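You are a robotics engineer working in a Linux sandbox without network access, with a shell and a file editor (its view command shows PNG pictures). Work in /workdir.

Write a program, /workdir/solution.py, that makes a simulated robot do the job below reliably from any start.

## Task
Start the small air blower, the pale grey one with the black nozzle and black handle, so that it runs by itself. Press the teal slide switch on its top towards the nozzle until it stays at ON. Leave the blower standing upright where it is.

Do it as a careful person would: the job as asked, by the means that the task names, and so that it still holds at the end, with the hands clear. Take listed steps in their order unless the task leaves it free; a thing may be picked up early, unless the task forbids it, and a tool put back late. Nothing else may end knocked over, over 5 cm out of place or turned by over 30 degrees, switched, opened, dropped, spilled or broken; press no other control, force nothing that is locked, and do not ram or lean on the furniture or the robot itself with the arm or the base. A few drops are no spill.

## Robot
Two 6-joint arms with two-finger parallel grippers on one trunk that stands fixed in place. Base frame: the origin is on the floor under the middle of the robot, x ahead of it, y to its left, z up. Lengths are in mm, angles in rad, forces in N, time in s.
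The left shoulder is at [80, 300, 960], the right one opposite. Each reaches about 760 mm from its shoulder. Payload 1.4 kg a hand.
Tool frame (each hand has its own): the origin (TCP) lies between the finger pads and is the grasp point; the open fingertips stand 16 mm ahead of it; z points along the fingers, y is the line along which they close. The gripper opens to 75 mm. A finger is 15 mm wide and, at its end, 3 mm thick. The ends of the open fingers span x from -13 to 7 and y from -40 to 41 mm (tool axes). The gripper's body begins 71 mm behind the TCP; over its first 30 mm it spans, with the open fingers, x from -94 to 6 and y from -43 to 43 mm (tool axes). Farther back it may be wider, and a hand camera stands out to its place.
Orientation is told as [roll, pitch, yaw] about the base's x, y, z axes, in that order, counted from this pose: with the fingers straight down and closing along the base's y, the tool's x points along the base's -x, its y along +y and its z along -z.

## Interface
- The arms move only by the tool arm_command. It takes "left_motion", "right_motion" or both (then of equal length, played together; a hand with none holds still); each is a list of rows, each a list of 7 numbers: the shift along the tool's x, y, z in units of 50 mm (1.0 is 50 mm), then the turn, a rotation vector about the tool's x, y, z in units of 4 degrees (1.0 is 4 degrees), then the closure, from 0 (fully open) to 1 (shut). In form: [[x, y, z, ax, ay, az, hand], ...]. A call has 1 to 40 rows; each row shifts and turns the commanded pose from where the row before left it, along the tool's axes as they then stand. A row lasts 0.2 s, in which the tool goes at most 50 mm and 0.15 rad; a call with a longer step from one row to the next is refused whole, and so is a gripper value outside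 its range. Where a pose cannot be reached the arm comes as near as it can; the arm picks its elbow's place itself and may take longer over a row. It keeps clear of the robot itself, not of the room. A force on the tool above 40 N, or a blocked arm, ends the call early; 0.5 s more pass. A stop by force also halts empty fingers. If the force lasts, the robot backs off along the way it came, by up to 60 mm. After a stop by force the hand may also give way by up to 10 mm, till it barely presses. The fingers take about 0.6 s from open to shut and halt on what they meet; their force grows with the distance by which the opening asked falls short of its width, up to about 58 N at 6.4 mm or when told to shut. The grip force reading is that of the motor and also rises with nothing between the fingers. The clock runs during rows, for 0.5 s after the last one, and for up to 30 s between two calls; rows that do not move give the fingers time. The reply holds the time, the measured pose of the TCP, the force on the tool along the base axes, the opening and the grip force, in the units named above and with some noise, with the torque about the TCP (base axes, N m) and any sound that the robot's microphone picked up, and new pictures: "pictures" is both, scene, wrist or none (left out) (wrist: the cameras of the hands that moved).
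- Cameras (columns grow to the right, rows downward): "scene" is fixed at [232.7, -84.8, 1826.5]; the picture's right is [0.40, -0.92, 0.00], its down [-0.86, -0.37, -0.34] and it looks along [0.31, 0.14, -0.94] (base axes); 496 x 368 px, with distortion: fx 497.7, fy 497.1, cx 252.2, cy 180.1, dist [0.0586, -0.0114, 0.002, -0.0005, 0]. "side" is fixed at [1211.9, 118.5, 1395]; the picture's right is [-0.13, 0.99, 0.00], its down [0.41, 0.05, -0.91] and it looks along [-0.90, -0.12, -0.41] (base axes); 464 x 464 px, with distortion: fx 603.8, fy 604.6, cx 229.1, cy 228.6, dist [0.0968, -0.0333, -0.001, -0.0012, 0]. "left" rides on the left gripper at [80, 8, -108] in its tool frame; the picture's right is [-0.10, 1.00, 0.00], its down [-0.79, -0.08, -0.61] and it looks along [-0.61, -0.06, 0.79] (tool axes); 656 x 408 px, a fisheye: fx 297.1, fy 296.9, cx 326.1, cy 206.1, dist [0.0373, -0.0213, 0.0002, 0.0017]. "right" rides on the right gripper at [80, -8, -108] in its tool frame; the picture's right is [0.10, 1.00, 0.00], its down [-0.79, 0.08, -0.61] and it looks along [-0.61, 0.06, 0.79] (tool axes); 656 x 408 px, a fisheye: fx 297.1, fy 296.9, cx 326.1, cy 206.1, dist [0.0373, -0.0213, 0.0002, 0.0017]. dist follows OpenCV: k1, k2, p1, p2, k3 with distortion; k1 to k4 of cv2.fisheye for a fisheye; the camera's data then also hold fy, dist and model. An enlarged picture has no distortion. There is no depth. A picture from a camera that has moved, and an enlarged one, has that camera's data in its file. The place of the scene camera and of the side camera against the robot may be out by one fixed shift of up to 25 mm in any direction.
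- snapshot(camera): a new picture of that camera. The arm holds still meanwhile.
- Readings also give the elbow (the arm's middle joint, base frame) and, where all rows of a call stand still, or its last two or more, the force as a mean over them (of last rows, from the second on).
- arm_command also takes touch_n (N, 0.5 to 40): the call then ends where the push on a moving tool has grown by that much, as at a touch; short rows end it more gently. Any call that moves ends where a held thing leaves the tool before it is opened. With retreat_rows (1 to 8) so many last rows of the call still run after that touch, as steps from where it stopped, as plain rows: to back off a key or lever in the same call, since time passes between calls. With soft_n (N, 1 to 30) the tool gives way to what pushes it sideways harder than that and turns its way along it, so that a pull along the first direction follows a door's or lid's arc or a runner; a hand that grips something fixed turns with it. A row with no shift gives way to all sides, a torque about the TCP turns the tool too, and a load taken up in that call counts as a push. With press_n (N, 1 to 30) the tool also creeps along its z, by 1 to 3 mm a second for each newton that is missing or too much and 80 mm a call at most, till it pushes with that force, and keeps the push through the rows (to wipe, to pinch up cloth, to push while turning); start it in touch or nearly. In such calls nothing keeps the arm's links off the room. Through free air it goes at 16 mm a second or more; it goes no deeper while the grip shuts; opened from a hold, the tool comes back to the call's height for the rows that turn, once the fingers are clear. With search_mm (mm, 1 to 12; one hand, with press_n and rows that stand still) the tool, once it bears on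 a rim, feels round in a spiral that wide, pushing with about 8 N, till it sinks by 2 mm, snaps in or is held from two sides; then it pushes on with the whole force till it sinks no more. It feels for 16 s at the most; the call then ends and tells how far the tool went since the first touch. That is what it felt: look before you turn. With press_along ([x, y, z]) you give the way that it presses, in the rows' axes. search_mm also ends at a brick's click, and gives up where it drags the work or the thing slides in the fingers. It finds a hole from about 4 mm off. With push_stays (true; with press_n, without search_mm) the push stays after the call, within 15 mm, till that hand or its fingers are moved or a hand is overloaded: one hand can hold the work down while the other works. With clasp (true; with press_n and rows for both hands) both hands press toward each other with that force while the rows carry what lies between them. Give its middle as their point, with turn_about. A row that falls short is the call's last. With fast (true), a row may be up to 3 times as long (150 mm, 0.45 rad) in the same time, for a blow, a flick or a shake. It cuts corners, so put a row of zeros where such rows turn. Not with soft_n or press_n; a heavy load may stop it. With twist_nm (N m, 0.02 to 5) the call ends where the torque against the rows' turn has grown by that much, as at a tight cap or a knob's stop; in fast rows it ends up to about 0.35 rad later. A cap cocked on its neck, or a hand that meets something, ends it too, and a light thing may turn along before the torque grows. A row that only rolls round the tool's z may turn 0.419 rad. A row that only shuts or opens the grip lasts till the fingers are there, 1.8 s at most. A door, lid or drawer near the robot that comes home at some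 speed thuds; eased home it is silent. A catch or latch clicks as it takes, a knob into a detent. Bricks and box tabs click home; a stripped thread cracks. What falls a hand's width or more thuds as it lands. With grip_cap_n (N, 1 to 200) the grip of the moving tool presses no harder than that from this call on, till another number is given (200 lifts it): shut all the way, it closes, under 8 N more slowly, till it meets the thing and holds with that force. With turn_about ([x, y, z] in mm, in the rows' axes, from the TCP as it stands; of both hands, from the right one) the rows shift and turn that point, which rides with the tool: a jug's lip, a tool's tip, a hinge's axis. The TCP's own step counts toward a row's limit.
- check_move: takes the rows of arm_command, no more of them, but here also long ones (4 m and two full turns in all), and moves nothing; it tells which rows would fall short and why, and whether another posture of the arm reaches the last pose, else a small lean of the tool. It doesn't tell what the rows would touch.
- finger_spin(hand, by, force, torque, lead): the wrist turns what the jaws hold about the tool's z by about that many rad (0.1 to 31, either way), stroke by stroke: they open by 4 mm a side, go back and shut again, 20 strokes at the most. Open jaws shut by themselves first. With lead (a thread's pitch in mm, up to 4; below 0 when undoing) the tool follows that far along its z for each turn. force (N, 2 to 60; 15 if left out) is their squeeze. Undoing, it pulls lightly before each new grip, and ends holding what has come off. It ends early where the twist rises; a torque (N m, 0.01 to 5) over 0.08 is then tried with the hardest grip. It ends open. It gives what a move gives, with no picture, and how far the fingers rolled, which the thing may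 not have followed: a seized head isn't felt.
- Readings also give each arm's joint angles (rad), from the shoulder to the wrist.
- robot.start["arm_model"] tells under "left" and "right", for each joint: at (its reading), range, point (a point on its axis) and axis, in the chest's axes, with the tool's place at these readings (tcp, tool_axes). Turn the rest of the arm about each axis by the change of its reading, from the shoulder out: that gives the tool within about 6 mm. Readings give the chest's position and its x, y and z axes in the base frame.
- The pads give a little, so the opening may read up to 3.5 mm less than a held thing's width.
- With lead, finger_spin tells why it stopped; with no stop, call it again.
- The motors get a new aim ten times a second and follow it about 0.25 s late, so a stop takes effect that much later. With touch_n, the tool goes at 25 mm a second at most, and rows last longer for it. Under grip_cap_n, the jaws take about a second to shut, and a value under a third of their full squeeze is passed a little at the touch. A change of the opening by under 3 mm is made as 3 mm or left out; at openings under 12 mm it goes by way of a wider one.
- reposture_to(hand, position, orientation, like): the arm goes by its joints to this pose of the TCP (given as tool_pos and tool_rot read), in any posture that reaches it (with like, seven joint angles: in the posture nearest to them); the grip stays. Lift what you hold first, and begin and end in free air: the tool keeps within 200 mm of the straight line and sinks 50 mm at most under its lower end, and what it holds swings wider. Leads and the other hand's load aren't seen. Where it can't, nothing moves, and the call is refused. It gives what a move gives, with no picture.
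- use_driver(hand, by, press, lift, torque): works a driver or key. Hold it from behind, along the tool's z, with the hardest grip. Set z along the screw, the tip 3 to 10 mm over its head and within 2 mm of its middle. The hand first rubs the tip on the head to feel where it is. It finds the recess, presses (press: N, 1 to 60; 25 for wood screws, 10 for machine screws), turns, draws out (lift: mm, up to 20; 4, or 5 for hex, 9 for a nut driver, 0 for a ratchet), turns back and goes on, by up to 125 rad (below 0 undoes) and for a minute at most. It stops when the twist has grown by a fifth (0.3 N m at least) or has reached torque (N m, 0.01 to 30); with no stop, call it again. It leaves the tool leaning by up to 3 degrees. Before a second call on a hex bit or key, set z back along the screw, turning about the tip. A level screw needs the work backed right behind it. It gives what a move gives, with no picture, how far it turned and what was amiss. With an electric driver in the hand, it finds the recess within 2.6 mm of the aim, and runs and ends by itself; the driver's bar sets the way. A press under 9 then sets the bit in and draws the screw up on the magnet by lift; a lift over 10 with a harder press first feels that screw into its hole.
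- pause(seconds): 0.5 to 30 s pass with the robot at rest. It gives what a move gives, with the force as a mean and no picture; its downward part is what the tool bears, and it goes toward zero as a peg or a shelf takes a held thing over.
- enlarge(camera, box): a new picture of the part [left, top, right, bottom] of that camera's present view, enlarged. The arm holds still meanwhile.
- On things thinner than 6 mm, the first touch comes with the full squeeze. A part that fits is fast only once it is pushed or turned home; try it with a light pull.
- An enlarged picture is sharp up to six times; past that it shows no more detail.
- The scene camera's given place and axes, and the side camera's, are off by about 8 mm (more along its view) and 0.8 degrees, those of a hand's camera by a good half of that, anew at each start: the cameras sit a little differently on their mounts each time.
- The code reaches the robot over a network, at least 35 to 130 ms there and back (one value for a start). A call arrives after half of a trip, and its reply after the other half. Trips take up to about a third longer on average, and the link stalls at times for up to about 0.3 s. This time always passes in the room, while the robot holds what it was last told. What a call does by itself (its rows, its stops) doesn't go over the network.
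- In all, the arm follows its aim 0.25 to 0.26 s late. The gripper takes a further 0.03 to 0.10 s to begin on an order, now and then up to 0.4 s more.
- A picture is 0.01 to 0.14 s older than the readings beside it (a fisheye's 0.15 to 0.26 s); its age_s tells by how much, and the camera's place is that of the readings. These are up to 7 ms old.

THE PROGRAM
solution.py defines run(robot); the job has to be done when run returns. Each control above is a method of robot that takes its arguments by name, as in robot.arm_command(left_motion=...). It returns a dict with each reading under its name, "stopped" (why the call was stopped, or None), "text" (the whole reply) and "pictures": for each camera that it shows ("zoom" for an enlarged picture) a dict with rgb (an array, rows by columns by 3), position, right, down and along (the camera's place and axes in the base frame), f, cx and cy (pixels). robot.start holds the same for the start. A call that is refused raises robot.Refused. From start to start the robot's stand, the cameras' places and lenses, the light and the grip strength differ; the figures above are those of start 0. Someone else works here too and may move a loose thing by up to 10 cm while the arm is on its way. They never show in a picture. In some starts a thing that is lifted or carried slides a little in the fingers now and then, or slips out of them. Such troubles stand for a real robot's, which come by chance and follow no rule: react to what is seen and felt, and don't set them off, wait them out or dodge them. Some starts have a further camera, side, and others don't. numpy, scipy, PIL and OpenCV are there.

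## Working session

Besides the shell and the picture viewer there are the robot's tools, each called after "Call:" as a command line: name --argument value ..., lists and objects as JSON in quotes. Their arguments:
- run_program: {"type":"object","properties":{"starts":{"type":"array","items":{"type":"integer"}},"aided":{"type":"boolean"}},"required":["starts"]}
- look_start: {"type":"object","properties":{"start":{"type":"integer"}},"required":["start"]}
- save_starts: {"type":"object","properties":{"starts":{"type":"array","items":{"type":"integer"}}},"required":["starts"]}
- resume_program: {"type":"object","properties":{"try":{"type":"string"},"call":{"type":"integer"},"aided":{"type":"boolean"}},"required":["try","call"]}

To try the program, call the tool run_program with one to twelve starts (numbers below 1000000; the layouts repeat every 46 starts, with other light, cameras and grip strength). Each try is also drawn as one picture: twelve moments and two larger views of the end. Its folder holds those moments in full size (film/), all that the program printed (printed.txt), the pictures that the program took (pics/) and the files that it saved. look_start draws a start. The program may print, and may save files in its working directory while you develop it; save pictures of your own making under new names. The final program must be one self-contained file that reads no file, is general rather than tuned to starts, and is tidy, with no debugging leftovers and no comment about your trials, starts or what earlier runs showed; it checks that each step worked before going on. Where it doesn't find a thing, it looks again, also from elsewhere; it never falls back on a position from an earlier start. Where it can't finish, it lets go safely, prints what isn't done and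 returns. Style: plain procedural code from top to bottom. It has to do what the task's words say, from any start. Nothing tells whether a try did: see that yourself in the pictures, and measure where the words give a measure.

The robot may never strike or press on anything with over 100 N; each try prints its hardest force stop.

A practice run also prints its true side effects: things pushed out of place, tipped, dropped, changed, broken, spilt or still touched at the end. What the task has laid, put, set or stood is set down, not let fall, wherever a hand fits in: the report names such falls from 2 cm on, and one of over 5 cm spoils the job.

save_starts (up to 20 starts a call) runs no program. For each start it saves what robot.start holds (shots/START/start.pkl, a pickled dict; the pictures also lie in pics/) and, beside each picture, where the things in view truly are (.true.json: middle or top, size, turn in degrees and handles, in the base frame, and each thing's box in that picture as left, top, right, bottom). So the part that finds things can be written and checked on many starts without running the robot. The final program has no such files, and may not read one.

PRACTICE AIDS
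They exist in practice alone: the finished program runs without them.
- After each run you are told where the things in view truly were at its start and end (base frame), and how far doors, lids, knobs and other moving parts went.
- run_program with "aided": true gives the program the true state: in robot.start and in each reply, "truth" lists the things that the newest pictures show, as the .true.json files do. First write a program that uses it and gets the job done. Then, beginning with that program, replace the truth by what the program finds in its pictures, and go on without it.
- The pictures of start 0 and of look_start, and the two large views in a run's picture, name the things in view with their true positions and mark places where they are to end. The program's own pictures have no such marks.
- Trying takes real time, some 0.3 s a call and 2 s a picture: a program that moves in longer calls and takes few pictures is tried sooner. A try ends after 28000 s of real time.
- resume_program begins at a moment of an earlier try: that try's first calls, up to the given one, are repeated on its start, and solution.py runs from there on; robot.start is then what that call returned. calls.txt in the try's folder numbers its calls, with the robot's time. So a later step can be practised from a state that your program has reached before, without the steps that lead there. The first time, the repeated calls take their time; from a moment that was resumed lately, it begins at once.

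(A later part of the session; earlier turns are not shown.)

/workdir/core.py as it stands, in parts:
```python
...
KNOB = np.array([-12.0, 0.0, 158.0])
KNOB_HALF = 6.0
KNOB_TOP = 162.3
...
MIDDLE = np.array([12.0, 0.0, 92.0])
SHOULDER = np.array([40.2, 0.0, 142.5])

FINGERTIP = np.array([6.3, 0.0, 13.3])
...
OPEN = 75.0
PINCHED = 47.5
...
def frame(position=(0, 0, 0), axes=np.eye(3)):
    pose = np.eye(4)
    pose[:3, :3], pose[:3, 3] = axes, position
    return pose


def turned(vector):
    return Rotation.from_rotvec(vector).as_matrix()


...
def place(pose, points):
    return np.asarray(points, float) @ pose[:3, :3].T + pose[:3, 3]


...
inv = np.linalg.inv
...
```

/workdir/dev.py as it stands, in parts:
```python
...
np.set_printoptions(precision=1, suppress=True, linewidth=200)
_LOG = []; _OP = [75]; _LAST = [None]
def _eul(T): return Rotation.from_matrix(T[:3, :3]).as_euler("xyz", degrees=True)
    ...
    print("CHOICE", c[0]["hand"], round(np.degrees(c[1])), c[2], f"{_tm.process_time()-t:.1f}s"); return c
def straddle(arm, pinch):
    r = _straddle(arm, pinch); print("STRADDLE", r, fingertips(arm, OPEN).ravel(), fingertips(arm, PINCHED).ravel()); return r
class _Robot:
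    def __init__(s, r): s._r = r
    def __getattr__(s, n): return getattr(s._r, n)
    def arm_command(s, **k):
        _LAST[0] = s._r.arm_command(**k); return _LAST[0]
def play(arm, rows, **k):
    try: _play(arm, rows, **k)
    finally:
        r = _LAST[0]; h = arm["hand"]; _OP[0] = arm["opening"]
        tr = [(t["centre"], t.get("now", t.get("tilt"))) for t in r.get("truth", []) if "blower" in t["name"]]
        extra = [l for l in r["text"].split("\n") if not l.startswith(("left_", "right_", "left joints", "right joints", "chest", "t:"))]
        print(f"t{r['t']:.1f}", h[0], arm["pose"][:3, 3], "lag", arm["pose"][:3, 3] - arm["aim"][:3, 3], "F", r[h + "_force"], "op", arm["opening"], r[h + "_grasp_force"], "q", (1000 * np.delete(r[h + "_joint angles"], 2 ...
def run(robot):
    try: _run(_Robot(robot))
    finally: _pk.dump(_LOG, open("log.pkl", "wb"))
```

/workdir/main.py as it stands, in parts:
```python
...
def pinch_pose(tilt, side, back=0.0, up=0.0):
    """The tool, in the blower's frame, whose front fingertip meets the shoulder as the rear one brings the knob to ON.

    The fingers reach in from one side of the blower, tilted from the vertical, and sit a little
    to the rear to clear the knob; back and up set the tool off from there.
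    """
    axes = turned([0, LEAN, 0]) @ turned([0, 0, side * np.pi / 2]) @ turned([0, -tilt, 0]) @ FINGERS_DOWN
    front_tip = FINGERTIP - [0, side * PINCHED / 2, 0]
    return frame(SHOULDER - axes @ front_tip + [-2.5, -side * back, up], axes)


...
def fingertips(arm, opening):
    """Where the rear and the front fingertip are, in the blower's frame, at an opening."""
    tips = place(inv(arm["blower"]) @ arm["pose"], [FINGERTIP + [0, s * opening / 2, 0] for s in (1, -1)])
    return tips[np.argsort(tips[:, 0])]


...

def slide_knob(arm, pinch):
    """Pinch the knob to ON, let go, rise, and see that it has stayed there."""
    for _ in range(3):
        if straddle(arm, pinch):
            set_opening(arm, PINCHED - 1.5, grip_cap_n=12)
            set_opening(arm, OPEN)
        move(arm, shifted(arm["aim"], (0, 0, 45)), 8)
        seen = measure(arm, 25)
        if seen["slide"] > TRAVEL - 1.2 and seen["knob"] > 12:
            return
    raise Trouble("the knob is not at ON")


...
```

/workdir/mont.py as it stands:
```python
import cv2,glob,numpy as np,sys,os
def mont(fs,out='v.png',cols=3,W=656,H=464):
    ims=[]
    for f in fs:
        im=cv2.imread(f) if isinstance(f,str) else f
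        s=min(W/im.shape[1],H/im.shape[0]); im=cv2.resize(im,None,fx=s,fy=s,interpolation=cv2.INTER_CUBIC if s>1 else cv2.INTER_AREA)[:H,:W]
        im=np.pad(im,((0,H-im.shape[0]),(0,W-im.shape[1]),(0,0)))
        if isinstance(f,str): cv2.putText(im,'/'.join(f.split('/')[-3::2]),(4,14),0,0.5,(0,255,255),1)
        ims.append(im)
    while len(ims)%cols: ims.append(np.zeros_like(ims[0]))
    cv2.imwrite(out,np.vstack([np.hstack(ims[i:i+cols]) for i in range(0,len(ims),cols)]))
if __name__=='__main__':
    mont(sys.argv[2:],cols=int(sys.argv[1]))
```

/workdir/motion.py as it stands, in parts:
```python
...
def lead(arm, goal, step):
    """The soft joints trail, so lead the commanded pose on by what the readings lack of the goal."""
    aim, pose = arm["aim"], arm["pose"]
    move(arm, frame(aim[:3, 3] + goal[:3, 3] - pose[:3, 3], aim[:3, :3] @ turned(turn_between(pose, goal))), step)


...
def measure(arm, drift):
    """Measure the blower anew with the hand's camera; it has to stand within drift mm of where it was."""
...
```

```bash
cd /workdir && for s in 2 11; do echo == $s; sed -e 's/ F \[.*\] op/ op/' -e 's/ \[(\[.*//' runs/009_start$s/printed.txt | head -42; done; python showlog.py runs/009_start11 1 2 3 4 5 6 7 8
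```

```text
== 2
  look#0 knob0 [564.4  77.1 940.9] rot [  0.    0.1 -89.3] slide 0.3 match 0.96 knob 38 tips  0.5s
CHOICE left 60 1 1.6s
t5.3 l [ 400.7  299.1 1019.9] lag [ 1.   0.9 -6.2] op 74.9 0.1 q [ -59   99 1566 1157 1274 -710]
t8.3 l [ 444.2   48.5 1018.1] lag [-2.2  2.2  0.6] op 74.9 0.1 q [ 815  232 1691  424 2358  346]
  look#1 knob0 [566.7  49.  928.6] rot [  1.5  -0.9 -90.8] slide -0.1 match 0.87 knob 33 tips [ -47.8 -112.7  247.6   24.9 -111.7  229.6] 0.6s
CHOICE left 60 1 0.8s
t11.2 l [466.5  24.3 993.6] lag [-1.9  4.3  1.2] op 74.9 0.0 q [ 819  344 1670  278 2363  318]
  look#2 knob0 [567.2  49.4 927.9] rot [  1.6  -1.3 -92.1] slide -0.2 match 0.87 knob 37 tips [-21.3 -90.6 222.9  51.5 -88.5 205.3] 0.3s
t13.1 l [508.8  19.3 977.1] lag [-4.5  0.4 -0.4] op 74.9 0.1 q [ 752  463 1587  180 2290  230]
  look#3 knob0 [568.9  54.4 928.3] rot [  2.3  -1.1 -91.9] slide 0.5 match 0.87 knob 35 tips [-13.2 -48.5 205.2  59.7 -48.8 187.8] 0.3s
t15.2 l [559.4  26.9 968.4] lag [-3.1  1.  -0.1] op 74.9 0.0 q [ 668  590 1440  150 2222  176]
  look#4 knob0 [569.   57.1 927.8] rot [  3.   -0.9 -92. ] slide 0.5 match 0.88 knob 35 tips [-20.1   1.7 194.6  53.    1.9 178.6] 0.3s
t17.8 l [561.8  26.  960.3] lag [ 0.4 -1.5  7.5] op 74.9 0.0 q [ 667  599 1471   87 2222  161]
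  look#5 knob0 [568.2  57.2 927.7] rot [  3.3  -0.7 -92. ] slide -0.0 match 0.80 knob 35 tips [-19.4   5.  186.5  53.8   4.8 170.7] 0.3s
t20.1 l [557.2  28.2 943.8] lag [-0.1 -1.7  3.7] op 74.9 0.0 q [ 670  600 1543   14 2227  150]
  look#6 knob0 [568.9  55.2 927.9] rot [  1.6  -0.9 -92.8] slide -0.3 match 0.92 knob 29 tips [-23.4  -1.8 170.6  49.6  -0.7 153.9] 0.2s
t21.6 l [557.6  28.3 942.9] lag [-1.3 -0.1  3.9] op 74.9 0.0 q [ 668  609 1513   59 2217  150]
  look#7 knob0 [570.1  56.5 927.1] rot [  0.6  -1.1 -92.7] slide -0.4 match 0.90 knob 32 tips [-22.2  -2.5 170.7  50.6  -2.1 152.9] 0.2s
t23.1 l [559.7  27.3 942. ] lag [-1.7 -0.7  3.6] op 74.9 0.0 q [ 663  623 1477  105 2203  164]
  look#8 knob0 [570.9  57.  926.7] rot [  0.3  -1.2 -92.8] slide -0.3 match 0.87 knob 25 tips [-20.7  -1.4 169.7  52.1  -1.2 152.3] 0.3s
t24.9 l [561.7  28.2 936.6] lag [-1.2 -0.9  3.4] op 74.9 0.0 q [ 656  637 1468  108 2190  169]
  look#9 knob0 [569.3  57.1 927.3] rot [  2.   -1.  -92.6] slide -0.2 match 0.91 knob 29 tips [-21.8   2.4 163.4  51.1   1.6 146.5] 0.2s
t26.3 l [561.8  27.4 936.7] lag [ 0.8 -1.8  7.6] op 74.9 0.1 q [ 656  637 1468  108 2190  169]
  look#10 knob0 [569.8  56.4 927. ] rot [  1.3  -1.1 -92.7] slide -0.3 match 0.92 knob 26 tips [-21.7   2.  163.8  51.3   1.6 146.9] 0.2s
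t27.8 l [559.7  28.  931.6] lag [ 0.4 -1.5  6.6] op 74.9 0.1 q [ 658  637 1487   93 2190  171]
  look#11 knob0 [567.3  56.  927.3] rot [  2.7  -0.8 -92. ] slide -0.1 match 0.93 knob 37 tips [-22.8   2.3 158.3  50.2   0.6 141.8] 0.3s
t29.4 l [559.6  27.2 930. ] lag [ 1.6 -1.4  7.3] op 74.9 0.1 q [ 660  637 1496   75 2192  173]
  look#12 knob0 [566.4  55.3 927.9] rot [  3.5  -0.7 -91.9] slide 0.2 match 0.90 knob 34 tips [-22.8   3.  155.9  50.4   1.  139.8] 0.2s
t30.8 l [559.8  25.4 929.2] lag [ 3.9 -2.6  6.6] op 74.9 0.0 q [ 661  637 1504   58 2192  178]
  look#13 knob0 [566.   54.2 927.9] rot [  3.6  -0.7 -92. ] slide 0.2 match 0.91 knob 36 tips [-22.    3.5 154.7  51.2   1.9 139.3] 0.2s
t32.3 l [559.8  24.8 928.8] lag [ 6.5 -3.3  6.4] op 74.9 0.0 q [ 663  635 1517   38 2196  180]
  look#14 knob0 [565.9  53.6 928. ] rot [  3.4  -0.7 -92.1] slide -0.0 match 0.92 knob 32 tips [-22.    3.6 154.   51.4   2.3 139.1] 0.2s
t33.8 l [558.2  24.3 929.3] lag [ 7.8 -4.1  7. ] op 74.9 0.2 q [ 667  632 1524   35 2197  185]
  look#15 knob0 [565.8  53.6 928.4] rot [  3.4  -0.7 -92.1] slide -0.0 match 0.92 knob 34 tips [-21.5   2.  154.1  52.    1.  139.4] 0.2s
STRADDLE True [-21.5   2.  154.1  52.    1.  139.4] [ -8.    1.8 151.4  38.6   1.2 142.1]
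t37.5 l [556.3  25.9 928.9] lag [ 5.9 -2.5  6.6] op 48.6 13.4 q [ 667  628 1527   42 2204  183]
t40.4 l [556.   24.1 927.6] lag [ 5.6 -4.3  5.3] op 74.5 0.1 q [ 667  627 1531   40 2192  190]
t42.4 l [549.4  28.6 955.6] lag [ -1.    0.2 -11.7] op 74.5 0.1 q [ 668  586 1452  206 2192  188]
  look#16 knob0 [566.1  60.4 928.6] rot [  3.   -0.9 -97. ] slide 11.9 match 0.84 knob 31 tips [-17.5  -6.1 181.2  54.9  -1.9 164.3] 0.2s
t44.5 l [ 551.9   27.4 1026.8] lag [  1.5  -1.  -10.5] op 74.5 0.0 q [ 667  567 1199  473 2190  187]
t47.9 l [ 398.8  299.1 1025.1] lag [-0.9  0.9 -1. ] op 74.5 0.1 q [ -61   79 1571 1154 1272 -707]
t50.5 l [398.4 298.1 889.1] lag [-1.3 -0.1  3. ] op 74.5 0.0 q [   3  452 1630 1042 1564  -10]
== 11
  look#0 knob0 [638.7  43.4 915.7] rot [  0.   -0.  -89.8] slide -0.3 match 0.83 knob 46 tips  0.5s
CHOICE right 70 1 2.2s
t5.7 r [ 398.1 -297.4 1019.1] lag [ 0.8  0.2 -5.3] op 75.0 0.1 q [ -54   86 1585 1147 1276 -702]
t9.2 r [516.6  11.2 991.5] lag [-1.8 -2.9  0.8] op 75.0 0.0 q [ 740  400 1751 -154 2180  492]
  look#1 knob0 [620.1  66.3 920.1] rot [ -0.4   1.8 -88.8] slide 0.2 match 0.76 knob 31 tips [ -0.  -94.2 227.2  73.6 -95.4 212.9] 1.0s
CHOICE right 70 1 1.1s
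t12.5 r [522.1  32.3 985.6] lag [-0.7 -3.8  1.5] op 75.0 0.0 q [ 759  464 1689 -166 2180  520]
  look#2 knob0 [620.5  66.8 919.9] rot [ -0.3   1.7 -88.6] slide 0.2 match 0.78 knob 38 tips [-20.8 -88.9 222.4  52.3 -89.4 205.6] 1.0s
t15.1 r [564.1  38.9 971.5] lag [-2.8  0.1  3.7] op 75.0 0.0 q [ 703  607 1534 -169 2115  501]
  look#3 knob0 [627.2  61.8 919.5] rot [ -1.7   0.9 -91.9] slide -0.8 match 0.79 knob 28 tips [-27.3 -55.9 207.9  45.2 -51.  189.3] 1.0s
t17.8 r [617.5  35.4 960.2] lag [-2.3  2.9  6.5] op 75.0 0.1 q [ 646  798 1237  -45 2112  494]
  look#4 knob0 [626.   60.8 920.8] rot [ -2.4   1.2 -90.4] slide -0.4 match 0.92 knob 36 tips [-26.1   1.2 196.2  46.9   0.1 179. ] 0.2s
t20.2 r [618.5  30.4 948. ] lag [-0.3  1.9 10. ] op 75.0 0.0 q [ 632  806 1255  -51 2079  492]
  look#5 knob0 [623.8  60.5 921.5] rot [ -1.2   1.5 -89.6] slide -0.1 match 0.92 knob 36 tips [-21.4   4.9 183.   51.8   3.2 166.5] 0.2s
t22.2 r [615.3  29.1 932.3] lag [ 1.  -0.1  5.2] op 75.0 0.0 q [ 632  806 1330 -141 2075  475]
  look#6 knob0 [623.7  60.9 922. ] rot [ -0.3   1.5 -90.1] slide -0.3 match 0.82 knob 34 tips [-19.4   1.9 166.7  53.9   1.4 150.6] 0.2s
t23.6 r [613.9  30.  927.2] lag [ 1.5 -1.8  0.3] op 75.0 0.1 q [ 635  805 1368 -197 2073  468]
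  look#7 knob0 [622.4  62.  922.3] rot [  0.2   1.7 -89.6] slide -0.9 match 0.81 knob 25 tips [-19.1   1.6 161.6  54.1   1.3 145.3] 0.2s
STRADDLE False [-19.1   1.6 161.6  54.1   1.3 145.3] [ -5.7   1.6 158.6  40.7   1.4 148.3]
t25.9 r [612.4  30.  957.3] lag [ -0.   -1.8 -14.6] op 75.0 0.1 q [ 637  766 1300  -77 2073  469]
  look#8 knob0 [622.3  63.7 922.5] rot [ -1.1   1.4 -89.9] slide 0.0 match 0.93 knob 40 tips [-18.1  -0.5 191.1  55.2  -0.3 175. ] 0.2s
t28.1 r [613.9  35.5 963.6] lag [ 1.5 -0.5  5.8] op 75.0 0.1 q [ 644  768 1299 -108 2086  471]
  look#9 knob0 [622.3  64.  920.6] rot [ -3.1   1.2 -88.9] slide -0.0 match 0.91 knob 29 tips [-23.3  -0.3 200.3  49.6  -0.3 182.6] 0.2s
t30.5 r [611.9  34.7 946.4] lag [-0.5 -0.2  5.5] op 75.0 0.0 q [ 639  789 1286  -63 2059  485]
  look#10 knob0 [624.3  60.7 921.3] rot [ -1.5   1.5 -89.7] slide -0.1 match 0.91 knob 37 tips [-25.8  -3.3 181.1  47.4  -2.9 164.8] 0.2s
t32.5 r [614.7  34.2 942.3] lag [-0.3  2.7 11.8] op 75.0 0.1 q [ 634  794 1321 -133 2058  485]
  look#11 knob0 [624.1  60.4 921.5] rot [ -0.9   1.6 -89.6] slide -0.0 match 0.82 knob 35 tips [-25.4   0.1 178.   47.4   0.5 160.2] 0.2s
t34.3 r [614.1  31.  933. ] lag [-0.4  2.6 10.9] op 75.0 0.1 q [ 634  799 1349 -169 2065  476]
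  look#12 knob0 [623.5  59.9 921.7] rot [ -0.2   1.4 -90.2] slide -0.1 match 0.82 knob 35 tips [-22.3   0.6 168.2  50.7   1.1 151.1] 0.2s
t36.0 r [615.   29.1 927.5] lag [ 1.6  0.8 10.3] op 75.0 0.0 q [ 637  810 1370 -216 2093  469]
  look#13 knob0 [622.5  61.6 921.9] rot [  0.3   1.6 -89.9] slide -0.7 match 0.81 knob 29 tips [-18.4   3.3 162.5  54.7   2.3 146. ] 0.2s
STRADDLE False [-18.4   3.3 162.5  54.7   2.3 146. ] [ -5.    3.1 159.5  41.3   2.5 149. ]
t38.2 r [613.3  28.2 949.9] lag [ -0.1  -0.1 -12.3] op 75.0 0.1 q [ 637  778 1309  -91 2091  469]
  look#14 knob0 [622.3  62.6 923.3] rot [  0.    1.7 -89.6] slide 0.1 match 0.90 knob 35 tips [-17.1   1.7 182.7  56.3  -0.  167.5] 0.2s
t40.2 r [615.   31.2 949.3] lag [ 2.7 -2.1 -1.8] op 75.0 0.1 q [ 639  778 1344 -171 2087  466]
  look#15 knob0 [621.9  63.5 922.3] rot [ -0.3   1.7 -89.1] slide -0.1 match 0.85 knob 38 tips [-19.3   3.5 184.2  53.7   2.4 167.4] 0.1s
t42.1 r [612.   32.6 942.1] lag [ 2.6 -3.4  1.9] op 75.0 0.1 q [ 641  778 1374 -201 2075  466]
  look#16 knob0 [621.7  63.4 922.1] rot [  0.1   1.5 -89.6] slide -0.1 match 0.83 knob 38 tips [-20.8   0.3 177.4  52.2   0.7 160. ] 0.2s
t43.9 r [610.9  34.4 941.2] lag [ 1.9 -3.1  9.2] op 75.0 0.1 q [ 644  780 1377 -206 2073  466]
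  look#17 knob0 [621.6  63.4 921.9] rot [  0.2   1.5 -89.6] slide -0.0 match 0.83 knob 34 tips [-22.6  -0.8 176.7  50.3  -0.1 159.3] 0.1s
t45.6 r [611.2  35.1 931.9] lag [ 1.7 -2.1  8. ] op 75.0 0.0 q [ 644  798 1377 -216 2075  466]
  look#18 knob0 [621.5  63.1 921.6] rot [  0.3   1.5 -89.8] slide -0.1 match 0.83 knob 32 tips [-23.3  -0.4 167.4  49.7   0.3 150.4] 0.2s
```

View /workdir/v.png

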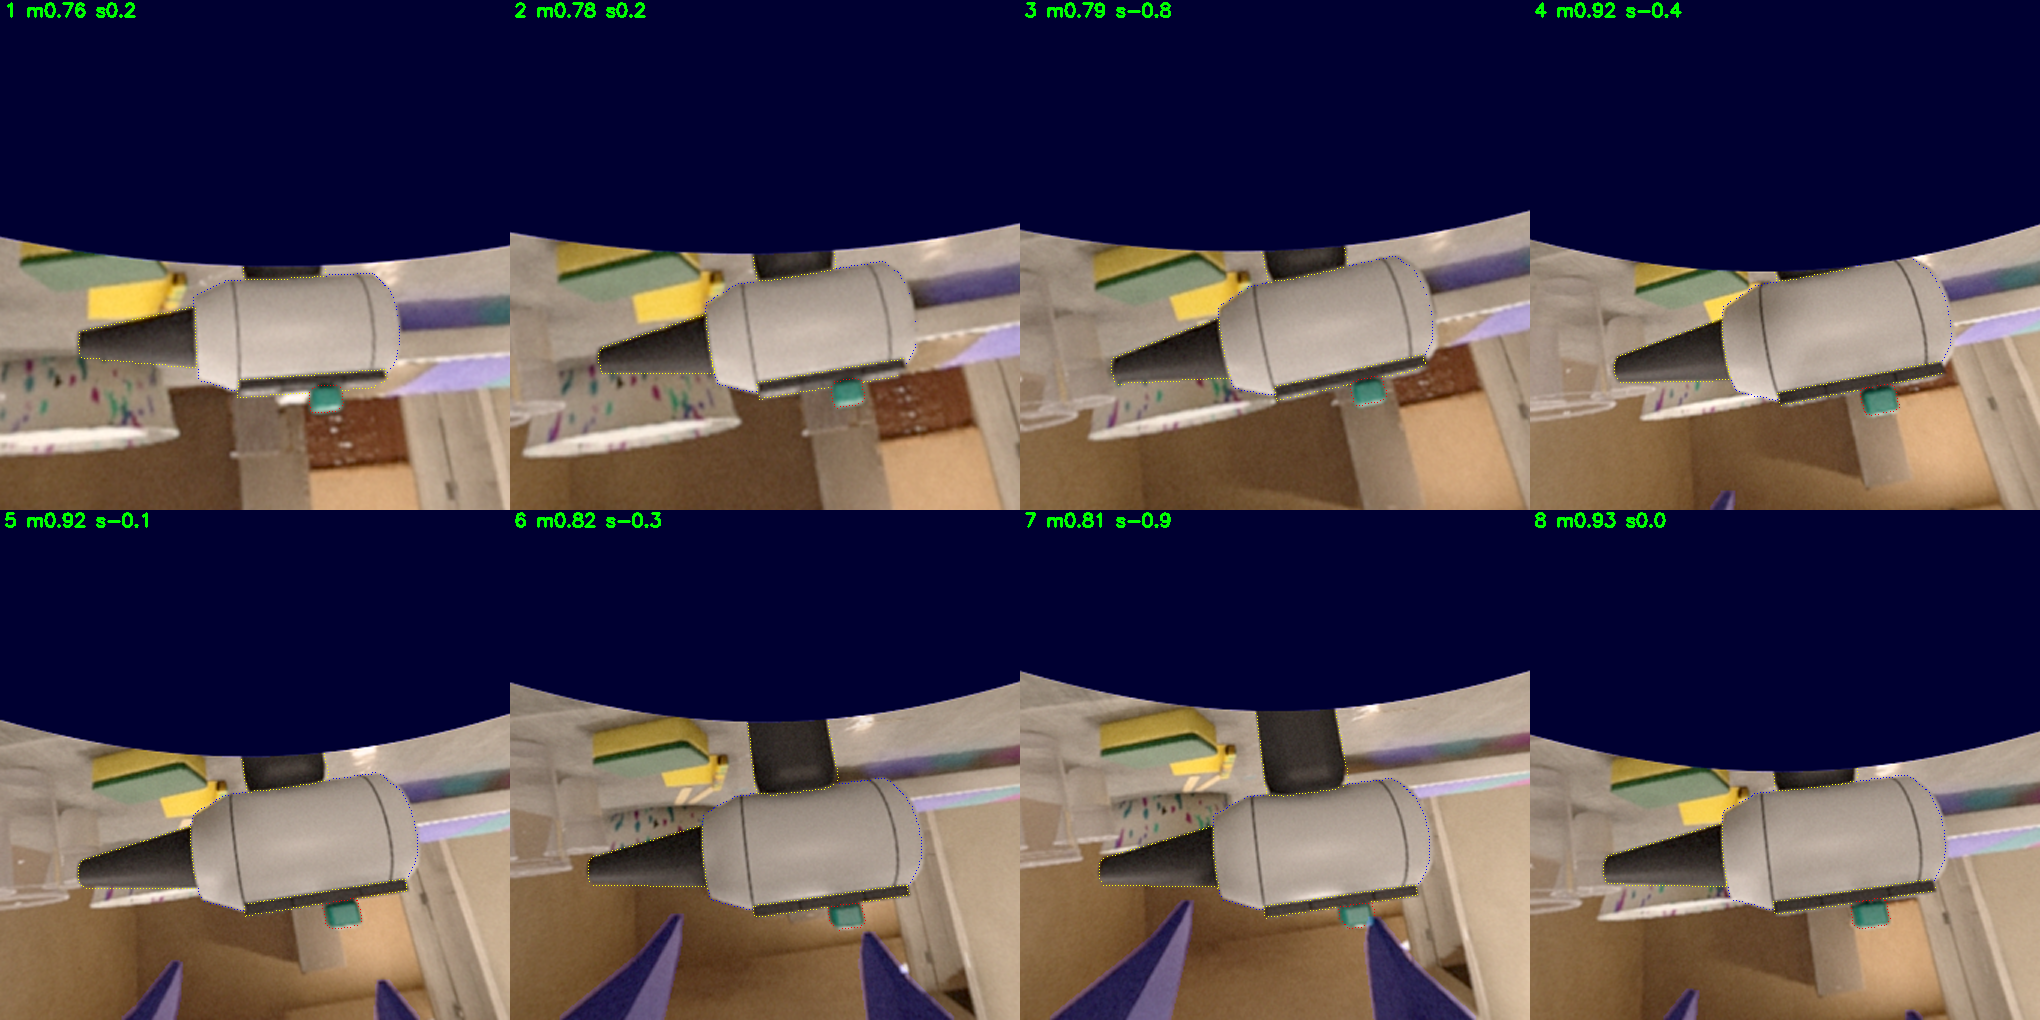

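```bash
cd /workdir && python - <<'E'
s=open('main.py').read()
a=s.index('def straddle('); b=s.index('def slide_knob(')
s=s[:a]+'''def straddle(arm, pinch):
    """Lower the open fingers until one is behind the knob and the other ahead of the shoulder; tell if they are.

    They stay well above the knob for as long as they are not lined up.
    """
    for _ in range(18):
        hand = inv(arm["blower"]) @ arm["pose"]
        between = place(hand, FINGERTIP)
        lack, askew = place(pinch, FINGERTIP) - between, np.cross(hand[:3, 1], pinch[:3, 1])
        lined_up = np.hypot(*lack[:2]) < 2.5 and np.linalg.norm(askew) < np.radians(2)
        height = -lack[2]
        lack[2] = -np.clip(height - (0 if lined_up else 16), 0, max(4, height / 2.5))
        axes = turned(askew) @ hand[:3, :3]
        lead(arm, arm["blower"] @ frame(between + lack - axes @ FINGERTIP, axes), 2.5)

        knob_rear = KNOB[0] - KNOB_HALF + max(measure(arm, 10)["slide"], 0)
        (rear, front), (_, front_shut) = fingertips(arm, OPEN), fingertips(arm, PINCHED)
        if rear[2] < KNOB_TOP + 1 and (rear[0] > knob_rear - 0.5 or front[0] < SHOULDER[0] + 3):
            return False
        if rear[2] < KNOB_TOP - 3.5 and front_shut[2] < SHOULDER[2] + 1.5:
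            return max(abs(rear[1]), abs(front[1])) < 4.5
    return False


'''+s[b:]
s=s.replace('[-2.5, -side * back, up]','[-3.5, -side * back, up]')
open('main.py','w').write(s)
s=open('core.py').read().replace('SHOULDER = np.array([40.2, 0.0, 142.5])','SHOULDER = np.array([40.2, 0.0, 143.2])')
open('core.py','w').write(s)
s=open('dev.py').read()
s=s.replace('_LOG = [];','''_F = open("dev.txt", "w"); _print = print
def print(*a):
    _print(*a, file=_F, flush=True)
    if not str(a[0]).startswith(("  look", "t")): _print(*a)
_LOG = [];''').replace('fingertips(arm, OPEN).ravel(), fingertips(arm, PINCHED).ravel()','fingertips(arm, OPEN).ravel()')
open('dev.py','w').write(s)
E
cat > exp.py <<'E'
SHOULDER = SHOULDER + [0, 0, 3.0]
_s0 = straddle
def straddle(arm, pinch):
    global KNOB_TOP
    KNOB_TOP += 0
    for _ in range(18):
        hand = inv(arm["blower"]) @ arm["pose"]
        between = place(hand, FINGERTIP)
        lack, askew = place(pinch, FINGERTIP) - between, np.cross(hand[:3, 1], pinch[:3, 1])
        lined_up = np.hypot(*lack[:2]) < 2.5 and np.linalg.norm(askew) < np.radians(2)
        height = -lack[2]
        if height < 0.8: break
        lack[2] = -np.clip(height - (0 if lined_up else 16), 0, max(2.5, height / 2.5))
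        axes = turned(askew) @ hand[:3, :3]
        lead(arm, arm["blower"] @ frame(between + lack - axes @ FINGERTIP, axes), 2.5)
        measure(arm, 10)
    print("STRADDLE", fingertips(arm, OPEN).ravel(), fingertips(arm, PINCHED).ravel())
    return True
_so = set_opening
def set_opening(arm, opening, **k):
    if opening < 70:
        for o in (64, 56): _so(arm, o, **k)
    _so(arm, opening, **k)
E
cat core.py motion.py main.py dev.py exp.py > solution.py
```

```text
(no output)
```

Call:
run_program --starts '[0,1,2,3]' --aided true

```text
start 0: the program ran to its end; ended at 44 s after 32 calls; force stops 0; side effects: none; picture: runs/010_start0/film.png
truly, at the start (base frame, mm): blower switch middle [620.0, 12.0, 918.0], slid to 0.0 (shut 0.0, open 12.0); air blower middle [620.0, -23.0, 837.0], turned -90.0 degrees; large clear cup middle [795.0, -240.0, 819.0], turned -90.0 degrees; paper cup middle [795.0, -355.0, 794.0], turned -90.0 degrees; magenta paint cup middle [780.0, 496.0, 813.0], turned -90.0 degrees; paper cup middle [780.0, 496.0, 794.0], turned -90.0 degrees
truly, at the end (base frame, mm): blower switch middle [620.0, 2.0, 918.0], slid to 12.0 (shut 0.0, open 12.0); air blower middle [620.0, -21.0, 837.0], turned -90.0 degrees; large clear cup middle [795.0, -240.0, 819.0], turned -90.0 degrees; paper cup middle [795.0, -355.0, 794.0], turned -90.0 degrees; magenta paint cup middle [780.0, 496.0, 813.0], turned -90.0 degrees; paper cup middle [780.0, 496.0, 794.0], turned -90.0 degrees
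truly, parts that move: blower switch slides from 0 (shut) to 12 (open) mm: 0 at the start, 0 to 12 on the way, 12 at the end
CHOICE right 60 1 1.6s
CHOICE right 60 1 0.9s
STRADDLE [-21.8  -0.8 157.   51.3  -1.7 140.4] [ -8.4  -0.9 154.   37.9  -1.5 143.5]
Done: the blower stands upright with its switch at ON.

start 1: the program ran to its end; ended at 110 s after 77 calls; force stops 0; side effects: none; picture: runs/010_start1/film.png
truly, at the start (base frame, mm): blower switch middle [620.0, 62.0, 918.0], slid to 0.0 (shut 0.0, open 12.0); air blower middle [620.0, 27.0, 837.0], turned -90.0 degrees; paper cup middle [795.0, -305.0, 794.0], turned -90.0 degrees; large clear cup middle [795.0, -190.0, 819.0], turned -90.0 degrees
truly, at the end (base frame, mm): blower switch middle [620.0, 53.0, 918.0], slid to 12.0 (shut 0.0, open 12.0); air blower middle [620.0, 30.0, 837.0], turned -90.0 degrees; paper cup middle [795.0, -305.0, 794.0], turned -90.0 degrees; large clear cup middle [795.0, -190.0, 819.0], turned -90.0 degrees
truly, parts that move: blower switch slides from 0 (shut) to 12 (open) mm: 0 at the start, 0 to 12 on the way, 12 at the end
CHOICE left 70 1 1.6s
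CHOICE left 70 1 0.6s
STRADDLE [-24.3  -0.1 160.3  48.7   0.4 143.2] [-11.    0.  157.2  35.3   0.3 146.3]
Backing off: the left arm stopped: stopped in row 6 (left hand): the held thing left the tool; the commanded pose is now the measured one.
CHOICE right 80 1 1.4s
Backing off: the hand's camera does not show the blower.
CHOICE left 70 1 1.4s
CHOICE left 70 1 0.6s
STRADDLE [-22.5  -0.8 160.2  50.6  -0.  143.5] [ -9.1  -0.7 157.2  37.2  -0.2 146.5]
Done: the blower stands upright with its switch at ON.

start 2: the program ran to its end; ended at 47 s after 36 calls; force stops 0; side effects: none; picture: runs/010_start2/film.png
truly, at the start (base frame, mm): blower switch middle [570.0, 62.0, 918.0], slid to 0.0 (shut 0.0, open 12.0); air blower middle [570.0, 27.0, 837.0], turned -90.0 degrees; paper cup middle [745.0, -305.0, 794.0], turned -90.0 degrees; large clear cup middle [745.0, -190.0, 819.0], turned -90.0 degrees; magenta paint cup middle [730.0, 546.0, 813.0], turned -90.0 degrees; paper cup middle [730.0, 546.0, 794.0], turned -90.0 degrees; sponge middle [745.0, -60.0, 776.0]
truly, at the end (base frame, mm): blower switch middle [570.0, 53.0, 918.0], slid to 12.0 (shut 0.0, open 12.0); air blower middle [570.0, 30.0, 837.0], turned -90.0 degrees; paper cup middle [745.0, -305.0, 794.0], turned -90.0 degrees; large clear cup middle [745.0, -190.0, 819.0], turned -90.0 degrees; toothpick middle [779.0, 191.0, 761.0], turned -94.0 degrees; magenta paint cup middle [730.0, 546.0, 813.0], turned -90.0 degrees; paper cup middle [730.0, 546.0, 794.0], turned -90.0 degrees; sponge middle [745.0, -60.0, 776.0]
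truly, parts that move: blower switch slides from 0 (shut) to 12 (open) mm: 0 at the start, 0 to 12 on the way, 12 at the end
CHOICE left 60 1 1.5s
CHOICE left 60 1 0.7s
STRADDLE [-25.6  -0.9 160.6  47.4  -0.4 143.6] [-12.2  -0.8 157.5  34.   -0.5 146.7]
Done: the blower stands upright with its switch at ON.

start 3: the program ran to its end; ended at 52 s after 40 calls; force stops 0; side effects: none; picture: runs/010_start3/film.png
truly, at the start (base frame, mm): blower switch middle [520.0, 12.0, 918.0], slid to 0.0 (shut 0.0, open 12.0); large clear cup middle [695.0, -240.0, 819.0], turned -90.0 degrees; paper cup middle [695.0, -355.0, 794.0], turned -90.0 degrees; air blower middle [520.0, -23.0, 837.0], turned -90.0 degrees; magenta paint cup middle [680.0, 496.0, 813.0], turned -90.0 degrees; paper cup middle [680.0, 496.0, 794.0], turned -90.0 degrees; sponge middle [695.0, -110.0, 776.0]; plastic cup middle [800.0, -350.0, 807.0], turned -90.0 degrees; teal paint cup middle [684.0, 595.0, 813.0], turned -90.0 degrees; paper cup middle [684.0, 596.0, 794.0], turned -90.0 degrees; white paint cup middle [830.0, -250.0, 807.0], turned -90.0 degrees
truly, at the end (base frame, mm): blower switch middle [520.0, 2.0, 918.0], slid to 12.0 (shut 0.0, open 12.0); large clear cup middle [695.0, -240.0, 819.0], turned -90.0 degrees; paper cup middle [695.0, -355.0, 794.0], turned -90.0 degrees; air blower middle [521.0, -21.0, 837.0], turned -90.0 degrees; magenta paint cup middle [680.0, 496.0, 813.0], turned -90.0 degrees; paper cup middle [680.0, 496.0, 794.0], turned -90.0 degrees; sponge middle [695.0, -110.0, 776.0]; plastic cup middle [800.0, -350.0, 807.0], turned -90.0 degrees; teal paint cup middle [684.0, 595.0, 813.0], turned -90.0 degrees;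 paper cup middle [684.0, 596.0, 794.0], turned -90.0 degrees; white paint cup middle [830.0, -250.0, 807.0], turned -90.0 degrees
truly, parts that move: blower switch slides from 0 (shut) to 12 (open) mm: 0 at the start, 0 to 12 on the way, 12 at the end
CHOICE right 50 1 1.4s
CHOICE right 50 1 1.0s
STRADDLE [-25.9  -2.2 159.6  46.9  -1.  141.7] [-12.6  -2.  156.3  33.5  -1.2 145. ]
Done: the blower stands upright with its switch at ON.
```

```bash
cd /workdir && for d in runs/010_*; do echo $d; grep -A4 STRADDLE $d/dev.txt | sed -e 's/ F \[.*\] op/ op/' -e 's/q \[[^]]*\]//'; done
```

```text
runs/010_start0
STRADDLE [-21.8  -0.8 157.   51.3  -1.7 140.4] [ -8.4  -0.9 154.   37.9  -1.5 143.5]
t27.2 r [611.  -11.6 924.1] lag [ 2.1 -0.6  0.2] op 62.9 0.1  [([620.0, 10.0, 918.0], 1.9), ([620.0, -23.0, 837.0], 0)] 
t29.2 r [609.8 -11.4 922.9] lag [ 0.9 -0.4 -1. ] op 56.1 0.5  [([620.0, 6.0, 918.0], 5.6), ([620.0, -23.0, 837.0], 0)] 
t31.2 r [610.2 -12.3 923.1] lag [ 1.3 -1.3 -0.8] op 48.4 10.2  [([620.0, 2.0, 918.0], 12.0), ([620.0, -21.0, 837.0], 0)] 
t34.0 r [610.  -11.5 922.9] lag [ 1.1 -0.5 -1. ] op 75.0 0.0  [([620.0, 2.0, 918.0], 12.0), ([620.0, -21.0, 837.0], 0)] 
runs/010_start1
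STRADDLE [-24.3  -0.1 160.3  48.7   0.4 143.2] [-11.    0.  157.2  35.3   0.3 146.3]
t30.0 l [607.7  32.3 926.8] lag [1.3 0.5 8. ] op 63.2 0.5  [([620.0, 62.0, 918.0], 0.3), ([620.0, 27.0, 837.0], 0)] 
t31.9 l [607.2  32.6 925.7] lag [0.8 0.8 6.9] op 56.0 0.1  [([620.0, 56.0, 918.0], 5.8), ([620.0, 27.0, 837.0], 0)] 
t34.1 l [607.7  31.5 927.5] lag [0. 0. 0.] op 45.6 0.1  [([620.0, 51.0, 918.0], 12.0), ([620.0, 28.0, 837.0], 0)] ['stopped in row 6 (left hand): the held thing left the tool; the commanded pose is now the measured one']
Backing off: the left arm stopped: stopped in row 6 (left hand): the held thing left the tool; the commanded pose is now the measured one.
--
STRADDLE [-22.5  -0.8 160.2  50.6  -0.  143.5] [ -9.1  -0.7 157.2  37.2  -0.2 146.5]
t93.0 l [606.8  33.2 926.8] lag [ 1.  -0.9  8. ] op 64.4 0.0  [([620.0, 52.0, 918.0], 12.0), ([620.0, 29.0, 837.0], 0)] 
t94.8 l [606.6  33.  926.7] lag [ 0.8 -1.1  7.9] op 55.6 0.1  [([620.0, 52.0, 918.0], 12.0), ([620.0, 29.0, 837.0], 0)] 
t96.5 l [606.9  32.9 926.8] lag [ 1.1 -1.2  8. ] op 46.8 0.5  [([620.0, 52.0, 918.0], 12.0), ([620.0, 30.0, 837.0], 0)] 
t99.3 l [606.8  32.5 925.9] lag [ 1.  -1.6  7.1] op 74.8 0.2  [([620.0, 53.0, 918.0], 12.0), ([620.0, 30.0, 837.0], 0)] 
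runs/010_start2
STRADDLE [-25.6  -0.9 160.6  47.4  -0.4 143.6] [-12.2  -0.8 157.5  34.   -0.5 146.7]
t30.1 l [555.2  28.5 933.7] lag [ 0.7 -0.6  4.9] op 63.1 0.1  [([570.0, 62.0, 918.0], 0.0), ([570.0, 27.0, 837.0], 0)] 
t32.1 l [555.2  28.1 933.8] lag [ 0.7 -1.   5. ] op 56.2 0.4  [([570.0, 58.0, 918.0], 5.6), ([570.0, 28.0, 837.0], 0)] 
t33.9 l [555.4  28.  934. ] lag [ 0.9 -1.1  5.2] op 47.1 0.0  [([570.0, 53.0, 918.0], 12.0), ([570.0, 30.0, 837.0], 0)] 
t36.7 l [555.4  28.  934. ] lag [ 0.9 -1.1  5.2] op 74.9 0.0  [([570.0, 53.0, 918.0], 12.0), ([570.0, 30.0, 837.0], 0)] 
runs/010_start3
STRADDLE [-25.9  -2.2 159.6  46.9  -1.  141.7] [-12.6  -2.  156.3  33.5  -1.2 145. ]
t34.5 r [517.2 -15.4 920. ] lag [0.5 1.6 5.4] op 63.1 0.0  [([520.0, 12.0, 918.0], 0.0), ([520.0, -23.0, 837.0], 0)] 
t36.7 r [517.2 -16.5 919.8] lag [0.5 0.5 5.2] op 56.2 0.1  [([520.0, 7.0, 918.0], 5.9), ([520.0, -22.0, 837.0], 0)] 
t38.6 r [517.6 -17.  919.8] lag [0.9 0.  5.2] op 48.6 13.2  [([520.0, 4.0, 918.0], 12.0), ([521.0, -20.0, 837.0], 1)] 
t41.6 r [518.1 -16.8 919.4] lag [1.4 0.2 4.8] op 74.9 0.0  [([520.0, 2.0, 918.0], 12.0), ([521.0, -21.0, 837.0], 0)] 
```

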